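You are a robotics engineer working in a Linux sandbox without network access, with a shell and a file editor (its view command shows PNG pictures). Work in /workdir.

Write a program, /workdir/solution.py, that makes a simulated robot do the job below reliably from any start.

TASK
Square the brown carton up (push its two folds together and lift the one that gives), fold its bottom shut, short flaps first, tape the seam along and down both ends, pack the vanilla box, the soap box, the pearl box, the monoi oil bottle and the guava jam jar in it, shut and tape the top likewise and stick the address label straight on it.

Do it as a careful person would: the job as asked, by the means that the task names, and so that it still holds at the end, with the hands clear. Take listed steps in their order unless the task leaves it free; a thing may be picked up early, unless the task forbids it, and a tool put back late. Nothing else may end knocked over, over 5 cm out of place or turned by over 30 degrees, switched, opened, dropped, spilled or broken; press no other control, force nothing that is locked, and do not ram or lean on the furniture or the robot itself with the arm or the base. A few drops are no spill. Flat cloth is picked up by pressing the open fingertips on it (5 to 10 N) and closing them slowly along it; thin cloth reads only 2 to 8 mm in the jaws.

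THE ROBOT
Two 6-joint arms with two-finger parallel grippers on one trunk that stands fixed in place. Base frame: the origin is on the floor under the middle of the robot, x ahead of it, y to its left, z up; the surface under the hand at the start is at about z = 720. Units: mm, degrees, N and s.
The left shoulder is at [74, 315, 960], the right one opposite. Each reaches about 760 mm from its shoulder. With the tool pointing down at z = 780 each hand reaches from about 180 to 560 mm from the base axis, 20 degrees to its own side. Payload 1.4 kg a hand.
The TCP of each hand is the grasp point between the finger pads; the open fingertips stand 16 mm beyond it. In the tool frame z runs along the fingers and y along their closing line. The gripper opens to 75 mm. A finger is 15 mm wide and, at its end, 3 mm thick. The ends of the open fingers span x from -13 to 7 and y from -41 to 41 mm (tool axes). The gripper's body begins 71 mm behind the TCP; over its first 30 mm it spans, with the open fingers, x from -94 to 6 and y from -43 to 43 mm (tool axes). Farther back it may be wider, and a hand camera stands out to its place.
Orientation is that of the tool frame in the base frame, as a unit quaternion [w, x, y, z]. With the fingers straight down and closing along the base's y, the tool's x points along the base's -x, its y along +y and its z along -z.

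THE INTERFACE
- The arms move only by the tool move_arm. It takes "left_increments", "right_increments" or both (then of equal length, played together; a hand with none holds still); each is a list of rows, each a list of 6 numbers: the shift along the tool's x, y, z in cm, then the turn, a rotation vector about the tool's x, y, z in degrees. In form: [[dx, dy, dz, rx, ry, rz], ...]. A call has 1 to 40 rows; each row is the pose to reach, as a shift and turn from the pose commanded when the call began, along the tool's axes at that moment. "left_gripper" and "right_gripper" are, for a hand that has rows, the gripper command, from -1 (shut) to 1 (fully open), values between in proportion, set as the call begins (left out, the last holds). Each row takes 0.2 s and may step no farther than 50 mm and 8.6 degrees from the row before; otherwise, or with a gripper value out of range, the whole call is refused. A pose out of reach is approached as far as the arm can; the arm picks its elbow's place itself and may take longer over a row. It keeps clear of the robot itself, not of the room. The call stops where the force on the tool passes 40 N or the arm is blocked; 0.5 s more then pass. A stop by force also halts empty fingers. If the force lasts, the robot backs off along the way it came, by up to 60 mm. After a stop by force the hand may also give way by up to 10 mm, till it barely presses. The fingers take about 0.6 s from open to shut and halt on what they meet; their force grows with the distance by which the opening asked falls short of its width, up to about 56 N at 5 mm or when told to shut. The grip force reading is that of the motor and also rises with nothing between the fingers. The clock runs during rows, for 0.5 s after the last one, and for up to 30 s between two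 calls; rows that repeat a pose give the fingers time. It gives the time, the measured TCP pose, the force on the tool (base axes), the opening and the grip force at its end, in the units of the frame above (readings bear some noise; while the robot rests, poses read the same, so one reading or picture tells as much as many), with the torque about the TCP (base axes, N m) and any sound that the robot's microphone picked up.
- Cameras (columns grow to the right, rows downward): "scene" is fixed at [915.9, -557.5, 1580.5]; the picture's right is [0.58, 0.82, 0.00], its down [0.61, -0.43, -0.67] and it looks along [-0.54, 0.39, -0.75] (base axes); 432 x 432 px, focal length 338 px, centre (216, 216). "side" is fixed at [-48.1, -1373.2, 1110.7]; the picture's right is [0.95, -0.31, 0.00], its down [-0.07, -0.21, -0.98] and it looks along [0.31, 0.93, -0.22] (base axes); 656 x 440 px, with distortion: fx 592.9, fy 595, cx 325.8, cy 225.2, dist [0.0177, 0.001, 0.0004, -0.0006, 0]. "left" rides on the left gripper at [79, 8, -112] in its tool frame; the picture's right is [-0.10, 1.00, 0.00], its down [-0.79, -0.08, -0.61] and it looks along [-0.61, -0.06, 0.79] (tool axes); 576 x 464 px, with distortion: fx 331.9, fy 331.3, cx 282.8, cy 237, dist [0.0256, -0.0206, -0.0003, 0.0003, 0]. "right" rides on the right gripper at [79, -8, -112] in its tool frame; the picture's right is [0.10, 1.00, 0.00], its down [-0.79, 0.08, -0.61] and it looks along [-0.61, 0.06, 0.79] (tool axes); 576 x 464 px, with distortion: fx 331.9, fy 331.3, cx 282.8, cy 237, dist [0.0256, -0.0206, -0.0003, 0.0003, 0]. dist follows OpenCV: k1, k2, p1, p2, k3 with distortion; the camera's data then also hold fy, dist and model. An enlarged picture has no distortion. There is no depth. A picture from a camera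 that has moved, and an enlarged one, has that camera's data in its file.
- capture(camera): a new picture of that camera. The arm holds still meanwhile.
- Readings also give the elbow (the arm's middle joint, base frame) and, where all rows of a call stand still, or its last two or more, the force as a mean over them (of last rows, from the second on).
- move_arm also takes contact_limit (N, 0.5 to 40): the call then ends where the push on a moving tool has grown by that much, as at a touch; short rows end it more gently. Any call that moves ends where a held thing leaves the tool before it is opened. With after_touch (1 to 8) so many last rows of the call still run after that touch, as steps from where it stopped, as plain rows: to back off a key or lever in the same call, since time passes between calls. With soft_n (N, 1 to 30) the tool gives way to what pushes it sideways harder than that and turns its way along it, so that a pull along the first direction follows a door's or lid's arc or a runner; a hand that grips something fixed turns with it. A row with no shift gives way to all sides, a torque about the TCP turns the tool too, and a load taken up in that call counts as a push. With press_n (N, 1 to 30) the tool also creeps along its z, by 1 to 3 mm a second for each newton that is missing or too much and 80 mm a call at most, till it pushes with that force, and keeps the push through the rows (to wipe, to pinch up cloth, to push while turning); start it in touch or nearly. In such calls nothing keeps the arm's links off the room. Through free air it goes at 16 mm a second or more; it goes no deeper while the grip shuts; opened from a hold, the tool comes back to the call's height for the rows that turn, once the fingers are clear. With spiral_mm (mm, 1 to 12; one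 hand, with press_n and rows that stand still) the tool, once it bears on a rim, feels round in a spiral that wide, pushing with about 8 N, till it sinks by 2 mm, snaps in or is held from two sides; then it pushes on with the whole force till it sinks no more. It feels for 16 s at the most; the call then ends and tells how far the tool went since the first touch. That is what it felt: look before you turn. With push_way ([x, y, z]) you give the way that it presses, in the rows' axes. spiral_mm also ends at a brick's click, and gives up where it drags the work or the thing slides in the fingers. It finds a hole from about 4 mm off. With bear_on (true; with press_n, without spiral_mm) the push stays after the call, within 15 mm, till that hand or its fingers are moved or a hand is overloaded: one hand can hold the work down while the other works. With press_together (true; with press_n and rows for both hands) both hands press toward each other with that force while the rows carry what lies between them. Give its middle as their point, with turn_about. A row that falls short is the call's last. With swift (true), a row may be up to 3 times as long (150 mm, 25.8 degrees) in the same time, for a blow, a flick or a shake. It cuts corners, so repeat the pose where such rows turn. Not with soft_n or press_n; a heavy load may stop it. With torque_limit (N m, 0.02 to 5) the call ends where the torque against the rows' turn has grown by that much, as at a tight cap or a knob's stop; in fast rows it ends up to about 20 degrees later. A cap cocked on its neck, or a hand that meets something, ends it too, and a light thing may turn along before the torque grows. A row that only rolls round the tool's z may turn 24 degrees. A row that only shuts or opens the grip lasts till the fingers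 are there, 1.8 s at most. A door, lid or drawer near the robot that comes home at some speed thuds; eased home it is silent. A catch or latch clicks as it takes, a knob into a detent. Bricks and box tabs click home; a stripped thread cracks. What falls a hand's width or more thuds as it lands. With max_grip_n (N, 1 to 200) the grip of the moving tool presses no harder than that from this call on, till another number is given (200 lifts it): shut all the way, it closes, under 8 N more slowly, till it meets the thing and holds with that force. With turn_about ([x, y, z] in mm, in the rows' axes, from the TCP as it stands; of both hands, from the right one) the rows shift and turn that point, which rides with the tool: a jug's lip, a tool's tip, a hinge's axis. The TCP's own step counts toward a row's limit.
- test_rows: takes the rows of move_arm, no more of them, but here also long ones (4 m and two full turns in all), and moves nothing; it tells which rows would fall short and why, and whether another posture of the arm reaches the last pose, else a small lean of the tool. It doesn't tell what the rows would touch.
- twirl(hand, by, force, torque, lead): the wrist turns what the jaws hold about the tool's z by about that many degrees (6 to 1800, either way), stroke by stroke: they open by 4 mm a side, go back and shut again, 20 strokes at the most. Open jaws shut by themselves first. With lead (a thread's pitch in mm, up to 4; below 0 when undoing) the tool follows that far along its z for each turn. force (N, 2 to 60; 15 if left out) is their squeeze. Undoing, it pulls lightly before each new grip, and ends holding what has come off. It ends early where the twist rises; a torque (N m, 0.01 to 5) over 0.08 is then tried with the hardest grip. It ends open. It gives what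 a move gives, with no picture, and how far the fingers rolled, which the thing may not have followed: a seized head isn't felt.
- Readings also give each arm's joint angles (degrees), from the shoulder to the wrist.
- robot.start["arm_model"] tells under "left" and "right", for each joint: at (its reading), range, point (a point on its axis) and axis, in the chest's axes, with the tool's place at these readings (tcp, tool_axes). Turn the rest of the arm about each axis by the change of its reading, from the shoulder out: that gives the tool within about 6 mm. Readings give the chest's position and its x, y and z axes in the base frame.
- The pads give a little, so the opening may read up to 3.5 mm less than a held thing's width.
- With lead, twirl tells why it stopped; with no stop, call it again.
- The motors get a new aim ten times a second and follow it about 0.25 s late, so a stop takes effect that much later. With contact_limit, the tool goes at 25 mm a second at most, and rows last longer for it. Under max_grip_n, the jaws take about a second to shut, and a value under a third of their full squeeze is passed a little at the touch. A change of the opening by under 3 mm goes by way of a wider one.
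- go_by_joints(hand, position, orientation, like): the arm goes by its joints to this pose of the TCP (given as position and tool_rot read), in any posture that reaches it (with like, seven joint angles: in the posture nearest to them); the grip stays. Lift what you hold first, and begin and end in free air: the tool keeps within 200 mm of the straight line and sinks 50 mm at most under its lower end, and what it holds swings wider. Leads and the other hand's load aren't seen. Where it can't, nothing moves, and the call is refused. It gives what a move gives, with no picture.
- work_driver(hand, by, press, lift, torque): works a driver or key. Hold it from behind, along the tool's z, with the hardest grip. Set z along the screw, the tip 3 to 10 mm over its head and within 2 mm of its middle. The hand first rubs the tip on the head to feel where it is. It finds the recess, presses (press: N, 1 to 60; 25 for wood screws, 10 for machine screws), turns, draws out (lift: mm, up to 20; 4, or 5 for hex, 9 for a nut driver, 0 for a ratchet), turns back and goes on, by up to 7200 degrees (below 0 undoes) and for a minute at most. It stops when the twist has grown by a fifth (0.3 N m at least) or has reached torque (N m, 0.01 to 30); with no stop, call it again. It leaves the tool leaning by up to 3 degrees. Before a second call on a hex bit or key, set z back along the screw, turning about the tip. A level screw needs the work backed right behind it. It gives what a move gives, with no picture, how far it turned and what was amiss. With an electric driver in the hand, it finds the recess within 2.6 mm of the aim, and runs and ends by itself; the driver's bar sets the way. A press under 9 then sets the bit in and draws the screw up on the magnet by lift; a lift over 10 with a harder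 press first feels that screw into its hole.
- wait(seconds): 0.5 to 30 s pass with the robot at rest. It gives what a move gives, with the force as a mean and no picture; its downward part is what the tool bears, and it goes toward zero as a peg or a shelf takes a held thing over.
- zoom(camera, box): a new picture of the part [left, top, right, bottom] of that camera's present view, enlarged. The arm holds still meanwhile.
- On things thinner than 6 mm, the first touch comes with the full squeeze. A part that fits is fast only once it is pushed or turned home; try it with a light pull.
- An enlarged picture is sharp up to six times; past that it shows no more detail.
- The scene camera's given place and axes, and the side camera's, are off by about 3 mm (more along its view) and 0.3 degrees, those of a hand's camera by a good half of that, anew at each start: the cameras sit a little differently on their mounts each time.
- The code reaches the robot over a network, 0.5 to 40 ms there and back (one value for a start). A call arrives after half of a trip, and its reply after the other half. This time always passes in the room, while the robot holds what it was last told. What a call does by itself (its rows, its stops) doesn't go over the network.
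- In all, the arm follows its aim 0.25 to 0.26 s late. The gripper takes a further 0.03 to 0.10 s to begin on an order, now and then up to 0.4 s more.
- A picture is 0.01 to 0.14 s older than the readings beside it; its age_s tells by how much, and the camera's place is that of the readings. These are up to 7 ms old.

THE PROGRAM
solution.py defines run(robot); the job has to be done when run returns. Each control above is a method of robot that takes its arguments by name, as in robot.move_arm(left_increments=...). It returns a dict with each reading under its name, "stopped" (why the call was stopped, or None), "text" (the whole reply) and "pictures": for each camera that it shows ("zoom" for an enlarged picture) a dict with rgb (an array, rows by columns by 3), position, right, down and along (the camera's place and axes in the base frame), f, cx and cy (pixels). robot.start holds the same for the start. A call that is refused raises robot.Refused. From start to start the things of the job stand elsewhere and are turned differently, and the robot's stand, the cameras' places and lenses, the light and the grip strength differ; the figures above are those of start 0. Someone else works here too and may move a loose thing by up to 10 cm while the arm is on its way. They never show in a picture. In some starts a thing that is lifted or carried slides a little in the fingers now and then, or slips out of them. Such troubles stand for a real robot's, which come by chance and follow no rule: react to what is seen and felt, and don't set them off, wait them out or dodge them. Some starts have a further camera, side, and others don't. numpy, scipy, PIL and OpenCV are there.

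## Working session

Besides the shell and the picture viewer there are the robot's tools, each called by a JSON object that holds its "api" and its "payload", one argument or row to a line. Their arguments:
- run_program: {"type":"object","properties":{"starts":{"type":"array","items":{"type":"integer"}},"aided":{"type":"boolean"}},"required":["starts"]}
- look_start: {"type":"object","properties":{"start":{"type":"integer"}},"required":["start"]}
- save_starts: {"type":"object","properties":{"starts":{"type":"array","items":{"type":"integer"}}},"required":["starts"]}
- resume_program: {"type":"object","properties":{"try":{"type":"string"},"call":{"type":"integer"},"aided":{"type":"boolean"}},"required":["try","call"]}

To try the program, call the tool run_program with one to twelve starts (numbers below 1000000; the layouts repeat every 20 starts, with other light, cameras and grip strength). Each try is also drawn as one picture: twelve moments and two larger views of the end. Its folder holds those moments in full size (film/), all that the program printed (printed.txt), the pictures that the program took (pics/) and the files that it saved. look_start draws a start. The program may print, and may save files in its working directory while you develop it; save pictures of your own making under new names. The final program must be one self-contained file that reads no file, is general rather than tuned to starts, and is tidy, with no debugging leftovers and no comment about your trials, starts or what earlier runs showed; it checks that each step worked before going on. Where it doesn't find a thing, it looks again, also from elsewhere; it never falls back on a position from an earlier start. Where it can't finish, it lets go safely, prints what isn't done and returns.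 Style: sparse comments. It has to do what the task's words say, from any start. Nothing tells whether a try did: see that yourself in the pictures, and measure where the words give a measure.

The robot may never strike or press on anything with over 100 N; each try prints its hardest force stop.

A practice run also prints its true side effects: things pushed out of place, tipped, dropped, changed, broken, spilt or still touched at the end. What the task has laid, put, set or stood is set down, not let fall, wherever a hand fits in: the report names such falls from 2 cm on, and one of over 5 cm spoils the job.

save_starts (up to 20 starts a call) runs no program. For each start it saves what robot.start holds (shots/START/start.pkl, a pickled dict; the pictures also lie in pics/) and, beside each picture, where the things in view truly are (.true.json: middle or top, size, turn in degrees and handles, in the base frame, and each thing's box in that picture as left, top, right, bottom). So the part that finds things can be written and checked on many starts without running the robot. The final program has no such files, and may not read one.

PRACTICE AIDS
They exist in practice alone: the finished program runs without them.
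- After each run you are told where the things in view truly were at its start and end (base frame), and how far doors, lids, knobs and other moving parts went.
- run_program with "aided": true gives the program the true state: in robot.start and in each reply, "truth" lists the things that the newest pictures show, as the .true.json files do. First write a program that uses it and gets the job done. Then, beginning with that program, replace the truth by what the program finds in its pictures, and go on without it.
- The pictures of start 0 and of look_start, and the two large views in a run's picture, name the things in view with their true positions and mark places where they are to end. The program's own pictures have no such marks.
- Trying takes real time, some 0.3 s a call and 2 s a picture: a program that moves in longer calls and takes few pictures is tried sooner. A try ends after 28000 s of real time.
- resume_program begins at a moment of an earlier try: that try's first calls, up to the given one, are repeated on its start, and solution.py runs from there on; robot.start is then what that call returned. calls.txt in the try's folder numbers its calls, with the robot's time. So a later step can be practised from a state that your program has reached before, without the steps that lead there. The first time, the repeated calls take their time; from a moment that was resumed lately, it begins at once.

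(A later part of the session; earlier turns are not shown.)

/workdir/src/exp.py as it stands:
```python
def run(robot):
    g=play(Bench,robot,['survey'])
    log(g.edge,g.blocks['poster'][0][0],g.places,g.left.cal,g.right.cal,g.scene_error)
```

```bash
cd /workdir && ls && ls src tools && wc -l src/* && cat b.sh l.sh
```

```text
__pycache__
b.sh
l.sh
old
pics
runs
shots
solution.py
src
start0
tools
view
src:
body.py
cal_dev.py
carton.py
core.py
dev.py
exp.py
eyes.py
motion.py
see.py
things.py
work.py

tools:
cal1.py
cal2.py
cal3.py
cal4.py
cal5.py
common.py
fake.py
k1.py
k2.py
k3.py
k4.py
k5.py
k6.py
k7.py
k8.py
kin0.py
m.py
t1.py
t10.py
t11.py
t12.py
t13.py
t14.py
t15.py
t16.py
t17.py
t18.py
t19.py
t2.py
t3.py
t4.py
t5.py
t6.py
t7.py
t8.py
t9.py
   65 src/body.py
    1 src/cal_dev.py
  122 src/carton.py
  164 src/core.py
   81 src/dev.py
    3 src/exp.py
  108 src/eyes.py
  271 src/motion.py
  211 src/see.py
  129 src/things.py
  135 src/work.py
 1290 total
#!/bin/bash
cd /workdir; cat src/{core,body,motion,see,carton,eyes}.py $(for f in things work fold tape pack job; do ls src/$f.py 2>/dev/null; done) src/dev.py ${@:-src/exp.py} > solution.py; python3 -m py_compile solution.py
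#!/bin/bash
# l.sh [runprefix] [width]: log with truth lines joined to the line before
cd /workdir; cat $(ls -d runs/${1}* | tail -1)/log.txt | awk '/^   T/{print prev, substr($0,5); prev=""; next}{if(prev!="")print prev; prev=$0}END{print prev}' | cut -c1-${2:-260}
```

```bash
cd /workdir && cat src/core.py src/body.py src/motion.py
```

```text
"""Squares, folds, tapes, packs, closes and labels a carton with two soft arms."""
import itertools
import re

import cv2
import numpy as np
from scipy.ndimage import gaussian_filter1d, map_coordinates
from scipy.spatial.transform import Rotation

X, Y, Z = np.eye(3)
TABLE = 720.0
SIGN = {"left": 1.0, "right": -1.0}
OTHER = {"left": "right", "right": "left"}


class Trouble(Exception):
    pass


# Geometry. A pose is (point, axes); most functions also take stacks of them.

def vec(*a):
    return np.array(a, float)


def unit(v):
    return v / (np.linalg.norm(v, axis=-1, keepdims=True) + 1e-12)


def wrap(degrees, period=360):
    return (degrees + period / 2) % period - period / 2


def heading(v):
    return np.degrees(np.arctan2(v[1], v[0]))


def spin(k, degrees):
    a = np.radians(degrees)
    i, j = (k + 1) % 3, (k + 2) % 3
    R = np.zeros(np.shape(a) + (3, 3))
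    R[..., k, k] = 1
    R[..., i, i] = R[..., j, j] = np.cos(a)
    R[..., j, i] = np.sin(a)
    R[..., i, j] = -R[..., j, i]
    return R


def rx(degrees):
    return spin(0, degrees)


def ry(degrees):
    return spin(1, degrees)


def rz(degrees):
    return spin(2, degrees)


def rotvec(R):
    return np.degrees(Rotation.from_matrix(R).as_rotvec())


def from_rotvec(v):
    return Rotation.from_rotvec(np.radians(v)).as_matrix()


def down(yaw=0.0, pitch=0.0):
    """Fingers down, then pitched forward and turned about the vertical."""
    return rz(yaw) @ ry(180 - pitch)


def leaning(way, lean):
    """The turn that swings fingers which point down toward the heading way."""
    return rz(way) @ ry(-lean) @ rz(-way)


TIP = vec(-3, 0, 16)


def tip(p, R, at=TIP):
    """The pose that puts this point of the tool at p."""
    return p - R @ at, R


def touching(p, R, normal):
    """The pose in which the shut fingertips touch, at p, a face with this normal."""
    return tip(p, R, TIP - vec(10, 3, 0) * np.tanh(6 * normal @ R))


def shifted(pose, by):
    return pose[0] + by, pose[1]


def between(a, b, u):
    return a[0] + (b[0] - a[0]) * u, from_rotvec(rotvec(b[1] @ a[1].T) * u) @ a[1]


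def apart(a, b):
    return np.linalg.norm(a[0] - b[0]), np.linalg.norm(rotvec(b[1] @ a[1].T))


def stack(poses):
    return np.array([p for p, _ in poses]), np.array([R for _, R in poses])


def pose_of(reply, side):
    w, x, y, z = reply[side + "_tool_rot"]
    return np.array(reply[side + "_position"], float), Rotation.from_quat([x, y, z, w]).as_matrix()


# The arms

LIMITS = np.array([[-148, 173], [-88, 118], [2, 175], [-88, 88], [2, 178], [-118, 118]], float)
WRIST = vec(44, 0, 166.3)
MOUNT = np.array([[0, 0, 1], [0, 1, 0], [-1, 0, 0]], float)


def base(side):
    return vec(60, 300 * SIGN[side], 960)


def joints(side, p, R):
    """Joint angles for a TCP pose, and how much farther the arm could stretch."""
    s = SIGN[side]
    w = p - R @ WRIST - base(side)
    yaw = np.degrees(np.arctan2(w[..., 1], w[..., 0]))
    Ra = rz(-yaw) @ R
    swing = np.degrees(np.arcsin(np.clip(Ra[..., 1, 2], -1, 1)))
    pitch = wrap(np.degrees(np.arctan2(-Ra[..., 2, 2], Ra[..., 0, 2])) - 90) + 90
    Rw = rz(-swing) @ ry(-pitch) @ Ra
    roll = np.degrees(np.arctan2(Rw[..., 2, 1], Rw[..., 1, 1]))
    r = np.hypot(w[..., 0], w[..., 1]) - 20 - 74 * np.cos(np.radians(pitch))
    h = w[..., 2] + 74 * np.sin(np.radians(pitch))
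    a, b, d = 264.0, np.hypot(245, 60), np.hypot(r, h)
    spare = a + b - 1 - d
    d = np.clip(d, 20, a + b - 1e-6)
    shoulder = np.degrees(np.arctan2(r, h) - np.arccos(np.clip((a * a + d * d - b * b) / (2 * a * d), -1, 1)))
    elbow = 180 - np.degrees(np.arccos(np.clip((a * a + b * b - d * d) / (2 * a * b), -1, 1)) - np.arctan2(60, 245))
    q = np.stack([-s * yaw, shoulder, elbow, pitch - shoulder - elbow + 90, 90 + s * swing, -s * roll], -1)
    return q, spare


def forward(side, q):
    """TCP pose at these joint angles, and the points along the arm."""
    s = SIGN[side]
    R = rz(-s * q[..., 0])
    points = [base(side) + R @ vec(20, 0, 0)]
    for angle, link in ((q[..., 1], vec(0, 0, 264)), (q[..., 2] - 90, vec(245, 0, 60)), (q[..., 3], vec(74, 0, 0))):
        R = R @ ry(angle)
        points.append(points[-1] + R @ link)
    R = R @ rz(s * (q[..., 4] - 90)) @ rx(-s * q[..., 5]) @ MOUNT
    return points[-1] + R @ WRIST, R, points


def jacobian(side, q):
    """Columns: shift (mm) and turn (degrees) of the TCP for one degree of each joint."""
    s = SIGN[side]
    p, R, pts = forward(side, q)
    bend = rz(-s * q[0]) @ Y
    axes = np.array([-s * Z, bend, bend, bend, s * np.cross(unit(pts[3] - pts[2]), bend), -s * R[:, 2]])
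    origins = np.array([base(side), pts[0], pts[1], pts[2], pts[3], pts[3]])
    return np.hstack([np.cross(axes, p - origins) * np.pi / 180, axes]).T


# Shapes for keeping clear: balls (x, y, z, radius) for the robot, blocks (centre, axes, half size) for the rest

def beads(a, b, r, r2=None):
    r2 = r if r2 is None else r2
    n = int(np.linalg.norm(np.subtract(b, a)) / (0.55 * (r + r2))) + 2
    return np.linspace(np.r_[a, r], np.r_[b, r2], n)


PALM = np.vstack([beads((x, -29, -85), (x, 29, -85), 15) for x in (-80, -55, -30, -8)]
                 + [beads((-44, 0, -115), (-44, 0, -170), 31), beads((10, 0, -92), (70, 0, -115), 9), [[85, 0, -122, 21]]])
FINGER = np.vstack([beads((3, 2, 12), (-3, 14, -58), 4, 13), beads((-10, 2, 12), (-50, 8, -35), 4, 9),
                    beads((-50, 8, -35), (-85, 14, -58), 9, 13), beads((-15, 6, -15), (-40, 14, -58), 7, 13)])


def hand_balls(width):
    finger = FINGER + [0, width / 2, 0, 0]
    return np.vstack([PALM, finger, finger * [1, -1, 1, 1]])


def placed(balls, p, R):
    centres = np.einsum("...ij,nj->...ni", R, balls[:, :3]) + p[..., None, :]
    return np.concatenate([centres, np.broadcast_to(balls[:, 3:], centres.shape[:-1] + (1,))], -1)


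def link_balls(side, q):
    _, _, (shoulder, elbow, wrist, swivel) = forward(side, q)
    bend = rz(-SIGN[side] * q[..., 0]) @ Y
    knee = elbow + rz(-SIGN[side] * q[..., 0]) @ ry(q[..., 1] + q[..., 2] - 90) @ Z * 60
    motor = swivel + 62 * np.cross(unit(swivel - wrist), bend)
    rods = []
    for a, b, r, n in ((shoulder, elbow, 48, 6), (knee, wrist, 44, 7), (wrist, motor, 38, 4), (swivel, motor, 36, 2)):
        centres = a[..., None, :] + np.linspace(0, 1, n)[:, None] * (b - a)[..., None, :]
        rods.append(np.concatenate([centres, np.full(centres.shape[:-1] + (1,), r)], -1))
    return np.concatenate(rods, -2)


def gap(a, b):
    """The least gap between two sets of balls, for each pose of a stack."""
    p, q = a[..., :3], b[..., :3]
    square = (p * p).sum(-1)[..., :, None] + (q * q).sum(-1)[..., None, :] - 2 * p @ np.swapaxes(q, -1, -2)
    return (np.sqrt(np.maximum(square, 0)) - a[..., :, None, 3] - b[..., None, :, 3]).min((-1, -2))


def block_gap(balls, block):
    centre, R, half = block
    d = np.abs((balls[..., :3] - centre) @ R) - half
    return (np.linalg.norm(np.maximum(d, 0), axis=-1) + np.minimum(d.max(-1), 0) - balls[..., 3]).min(-1)


CORNERS = np.array(list(itertools.product((-1, 1), repeat=3)), float)


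def corners(block):
    centre, R, half = block
    return centre + (CORNERS * half) @ R.T


def block_balls(block, r):
    """Balls that fill a block."""
    centre, R, half = block
    r = min(r, half.min())
    grid = np.array(list(itertools.product(*(np.linspace(r - h, h - r, int(1.4 * (h - r) / r + 1.9)) for h in half))))
    return np.column_stack([centre + grid @ R.T, np.full(len(grid), r * 1.15)])


# Moving

FRICTION = vec(0.18, 0.55, 0.58, 0.55, 0.55, 0.3)
STIFFNESS = vec(80, 80, 80, 10, 10, 10) * np.pi / 180
BACKLASH = 0.08
NOTHING = np.zeros((0, 4))


def true_pose(side, q, lag, cal):
    """cal: six joint offsets, the shift and tilt of the arm's base, and the shift and turn of the camera on its mount."""
    p, R, _ = forward(side, q + cal[:6] - BACKLASH * lag)
    tilt = rx(cal[9]) @ ry(cal[10])
    return (p - base(side)) @ tilt.T + base(side) + cal[6:9], tilt @ R


class Arm:
    """One arm: its calibration, what it was last told and where it truly is."""

    def __init__(self, side, reply):
        self.side = side
        self.cal = np.zeros(17)
        self.lag = np.zeros(6)
        self.bias = np.zeros(6)
        self.load = self.push = None
        self.held = NOTHING
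        self.read(reply)
        self.told = pose_of(reply, side)
        self.aim = self.pose

    def read(self, reply):
        self.q = joints(self.side, *pose_of(reply, self.side))[0]
        self.width = reply[self.side + "_gripper_width"]
        self.force = np.array(reply[self.side + "_wrist_force"])

    @property
    def pose(self):
        return true_pose(self.side, self.q, self.lag, self.cal)

    def joints(self, p, R):
        tilt = rx(self.cal[9]) @ ry(self.cal[10])
        q, spare = joints(self.side, (p - base(self.side) - self.cal[6:9]) @ tilt + base(self.side), tilt.T @ R)
        return q - self.cal[:6], spare

    def motor(self, p, R):
        return self.joints(p, R)[0]

    def margin(self, p, R):
        """The least distance from a limit, in degrees; negative out of reach."""
        q, spare = self.joints(p, R)
        return np.minimum(spare / 2, np.minimum(q - LIMITS[:, 0], LIMITS[:, 1] - q).min(-1))

    def balls(self, pose=None, width=None):
        p, R = pose or self.pose
        hand = np.vstack([hand_balls(self.width if width is None else width), self.held])
        return np.concatenate([link_balls(self.side, joints(self.side, p, R)[0]), placed(hand, p, R)], -2)

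    def give(self, q, R):
        """How far the soft joints must be led to bear the load and to push; each is (force, point of the tool)."""
        J, lead = jacobian(self.side, q), np.zeros(6)
        for force, point in filter(None, (self.load, self.push)):
            lead += (J[:3].T @ force * 180 / np.pi + J[3:].T @ np.cross(R @ point, force)) / 1000 / STIFFNESS
        return lead

    def order(self, p, R):
        q = self.motor(p, R)
        self.lag = np.clip(self.lag + (q - self.motor(*self.aim)) / 0.2, -1, 1)
        self.aim = (p, R)
        q = q + (FRICTION + BACKLASH) * self.lag + self.bias + self.give(q, R)
        return forward(self.side, np.clip(q, LIMITS[:, 0] + 0.3, LIMITS[:, 1] - 0.3))[:2]


class Mover:
    """Moves the arms to true poses and keeps them clear of what is known to stand about."""

    def __init__(self, robot):
        self.robot = robot
        self.arm = {side: Arm(side, robot.start) for side in SIGN}
        self.left, self.right = self.arm["left"], self.arm["right"]
        self.blocks = {"robot": [(vec(10, 0, 870), np.eye(3), vec(140, 450, 22)), (vec(0, 0, 1200), np.eye(3), vec(40, 40, 400))]}
        self.heard = []
        self.dice = np.random.default_rng(0)

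    def take(self, reply):
        for arm in self.arm.values():
            arm.read(reply)
        self.heard += re.findall(r"heard: *(.*)", reply["text"])
        return reply

    def wait(self, seconds):
        self.take(self.robot.wait(seconds=seconds))

    def send(self, orders, grip, options):
        """Plays commanded poses; False if the robot stopped short of their end."""
        poses = {side: [self.arm[side].told] + list(path) for side, path in orders.items()}
        fine = {side: [] for side in poses}
        for k in range(len(next(iter(orders.values())))):
            n = int(np.ceil(max(max(d / 48, a / 8.3, 1) for d, a in (apart(p[k], p[k + 1]) for p in poses.values()))))
            for side, p in poses.items():
                fine[side] += [between(p[k], p[k + 1], (i + 1) / n) for i in range(n)]
        for first in range(0, len(next(iter(fine.values()))), 40):
            args = dict(options)
            for side, path in fine.items():
                arm = self.arm[side]
                p0, R0 = arm.told
                args[side + "_increments"] = [np.r_[R0.T @ (p - p0) / 10, rotvec(R0.T @ R)].tolist() for p, R in path[first:first + 40]]
                arm.told = path[first:first + 40][-1]
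                if side in grip:
                    args[side + "_gripper"] = float(np.clip(grip[side] / 37.5 - 1, -1, 1))
            reply = self.take(self.robot.move_arm(**args))
            lost = [side for side in fine if reply["stopped"] or side + " hand out of reach" in reply["text"]]
            for side in lost:
                self.arm[side].told = pose_of(reply, side)
            if "held thing left" in (reply["stopped"] or ""):
                row = re.search(r"in row (\d+)", reply["text"])
                done = first + (int(row.group(1)) - 1 if row else 0)
                return self.send({side: path[min(done, len(path) - 1):] for side, path in fine.items()}, grip, options)
            if lost:
                for side in lost:
                    self.arm[side].aim, self.arm[side].bias = self.arm[side].pose, np.zeros(6)
                return False
        return True

    def move(self, left=None, right=None, speed=150, turn=35, grip=None, hold=0, **options):
        """Takes the tools through their waypoints, in step with each other."""
        paths = {side: [self.arm[side].aim] + (path if isinstance(path, list) else [path])
                 for side, path in (("left", left), ("right", right)) if path is not None}
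        longest = max(map(len, paths.values()))
        paths = {side: path + path[-1:] * (longest - len(path)) for side, path in paths.items()}
        times = np.cumsum([0] + [max(max(d / speed, a / turn, 1e-4) for d, a in (apart(p[k], p[k + 1]) for p in paths.values()))
                                 for k in range(longest - 1)])
        orders = {side: [] for side in paths}
        for t in np.linspace(0, times[-1], int(np.ceil(times[-1] / 0.2)) + 1)[1:]:
            k = min(np.searchsorted(times, t - 1e-9), longest - 1) - 1
            for side, path in paths.items():
                orders[side].append(self.arm[side].order(*between(path[k], path[k + 1], (t - times[k]) / (times[k + 1] - times[k]))))
        return self.send({side: rows + rows[-1:] * hold for side, rows in orders.items()}, grip or {}, options)

    def go(self, side, path, width=None, **options):
        return self.move(**{side: path}, grip=None if width is None else {side: width}, **options)

    def grip(self, side, width, force=200):
        self.send({side: [self.arm[side].told] * 4}, {side: width}, {"max_grip_n": force})
        return self.arm[side].width

    def settle(self, *sides, tol=1.5):
        """Takes out what is left between the aim and the pose reached; for free air only."""
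        for _ in range(2):
            todo = {}
            for side in sides:
                arm = self.arm[side]
                d, a = apart(arm.pose, arm.aim)
                if d > tol or a > tol / 2:
                    miss = arm.motor(*arm.aim) + BACKLASH * arm.lag - arm.q
                    arm.bias = np.clip(arm.bias + miss, -6, 6)
                    arm.lag = np.where(abs(miss) > 0.1, np.sign(miss), arm.lag)
                    todo[side] = arm.aim
            if todo:
                self.move(**todo)

    def relax(self, *sides):
        for side in sides or SIGN:
            self.arm[side].push = None

    def clearance(self, balls, skip=()):
        """An arm's gap to the table and to the things about, for each pose; the upper arm is left out."""
        balls = balls[..., 6:, :]
        body = balls[..., :-2 * len(FINGER) - len(self.left.held) - len(self.right.held), :] if "table" in skip else balls
        return np.minimum((body[..., 2] - body[..., 3]).min(-1) - TABLE, self.distance(balls, skip))

    def distance(self, balls, skip=()):
        least, flat = np.full(balls.shape[:-2], 100.0), balls.reshape(-1, 4)
        low, high = flat[:, :3].min(0) - 110, flat[:, :3].max(0) + 110
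        for name, blocks in self.blocks.items():
            for centre, R, half in () if name in skip else blocks:
                if (centre + abs(R) @ half > low).all() and (centre - abs(R) @ half < high).all():
                    least = np.minimum(least, block_gap(balls, (centre, R, half)))
        return least

    def room(self, paths, width=0, skip=("carton", "table"), alone=False, also=()):
        """How well the poses suit, in mm: the least of reach, clearance and the gap between the arms."""
        poses = {side: stack(path) for side, path in paths.items()}
        least = min(2.5 * self.arm[side].margin(*pose).min() for side, pose in poses.items())
        if least < -10:
            return least - 30
        balls = {side: self.arm[side].balls(pose, width[side] if isinstance(width, dict) else width) for side, pose in poses.items()}
        for some in balls.values():
            least = min(least, self.clearance(some, skip).min(), *(block_gap(some[:, 6:], block).min() for block in also))
        if not alone:
            pair = [balls[side] if side in balls else self.arm[side].balls() for side in SIGN]
            least = min(least, gap(*pair).min() - 30)
        return least

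    def choose(self, score, *ranges, enough=25, cost=None):
        """The best of all combinations, and its room: room counts up to enough, less their cost."""
        options = sorted(itertools.product(*ranges), key=lambda o: cost(*o) if cost else 0)
        best, chosen = -np.inf, None
        for option in options:
            price = cost(*option) if cost else 0
            if enough - price <= best:
                break
            room = score(*option)
            if min(room, enough) - price > best:
                best, chosen = min(room, enough) - price, (option, room)
        return chosen

    def way(self, side, goal, width, skip):
        """Poses of a free way to the goal, straight in the joints between up to two turning points."""
        arm, other = self.arm[side], self.arm[OTHER[side]].balls()
        a, b = joints(side, *arm.aim)[0], joints(side, *goal)[0]

        def sample(vias, n=7):
            nodes = np.vstack([a, vias, b])
            return np.vstack([np.linspace(nodes[k], nodes[k + 1], n + 1)[1:] for k in range(3)])

        def cost(vias):
            q = np.vstack([a, sample(vias)])
            p, R, _ = forward(side, q)
            balls = arm.balls((p, R), width)
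            free = np.minimum(self.clearance(balls, skip), gap(balls[:, ::2], other[::2]) - 35)
            steps = np.linalg.norm(np.diff(p, axis=0), axis=1) + 1.5 * np.linalg.norm(np.diff(q, axis=0), axis=1)
            run = np.r_[0, np.cumsum(steps)]
            need = np.minimum(32, np.minimum(free[0] + 0.15 * run, free[-1] + 0.15 * (run[-1] - run)))
            short = np.maximum(need - free, 0).max() + np.maximum(3 - arm.margin(p, R)[1:-1], 0).max()
            return 40 * short + run[-1] + 3 * max(steps.max() - 90, 0), short

        def raised(pose, up):
            lean = leaning(heading(pose[0] - base(side)), up / 8)
            return joints(side, pose[0] + up * Z, lean @ pose[1])[0]

        best = np.array([a + (b - a) / 3, b + (a - b) / 3])
        value, short = cost(best)
        if short > 1:
            tries = [np.array([raised(arm.aim, u), raised(goal, v)]) for u in (10, 70, 140, 220) for v in (10, 70, 140, 220)]
            for k in range(240):
                if k >= len(tries) and short < 1 and k > 40:
                    break
                vias = tries[k] if k < len(tries) else best + self.dice.normal(size=(2, 6)) * self.dice.choice([4, 10, 22])
                vias = np.clip(vias, LIMITS[:, 0] + 6, LIMITS[:, 1] - 12)
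                found = cost(vias)
                if found[0] < value:
                    best, (value, short) = vias, found
        return list(zip(*forward(side, sample(best))[:2]))[:-1] + [goal]

    def travel(self, side, goal, width=None, skip=(), speed=230, turn=45):
        arm = self.arm[side]
        arm.push, arm.bias = None, np.zeros(6)
        for _ in range(3):
            path = self.way(side, goal, max(arm.width, width or 0), skip)
            if self.go(side, path, width, speed=speed, turn=turn):
                return
            self.go(side, shifted(arm.aim, vec(-15, 25 * SIGN[side], 25)))
        raise Trouble("the %s arm found no free way" % side)

    def arrive(self, goals, width=None):
        """Brings one hand or both to their goals, with the other arm out of the way."""
        def clear(side):
            return gap(self.arm[side].balls(goals[side], width), self.arm[OTHER[side]].balls())

        order = sorted(goals, key=clear, reverse=True)
        if clear(order[0]) < 90:
            self.home(OTHER[order[0]])
        for side in order:
            self.travel(side, goals[side], width)

    def home(self, *sides):
        for side in sorted(sides or SIGN, key=lambda s: -self.arm[s].aim[0][1] * SIGN[s]):
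            goal = vec(235, 480 * SIGN[side], 1010), down(-25 * SIGN[side], 10)
            if apart(self.arm[side].aim, goal)[0] > 20:
                self.travel(side, goal)
```

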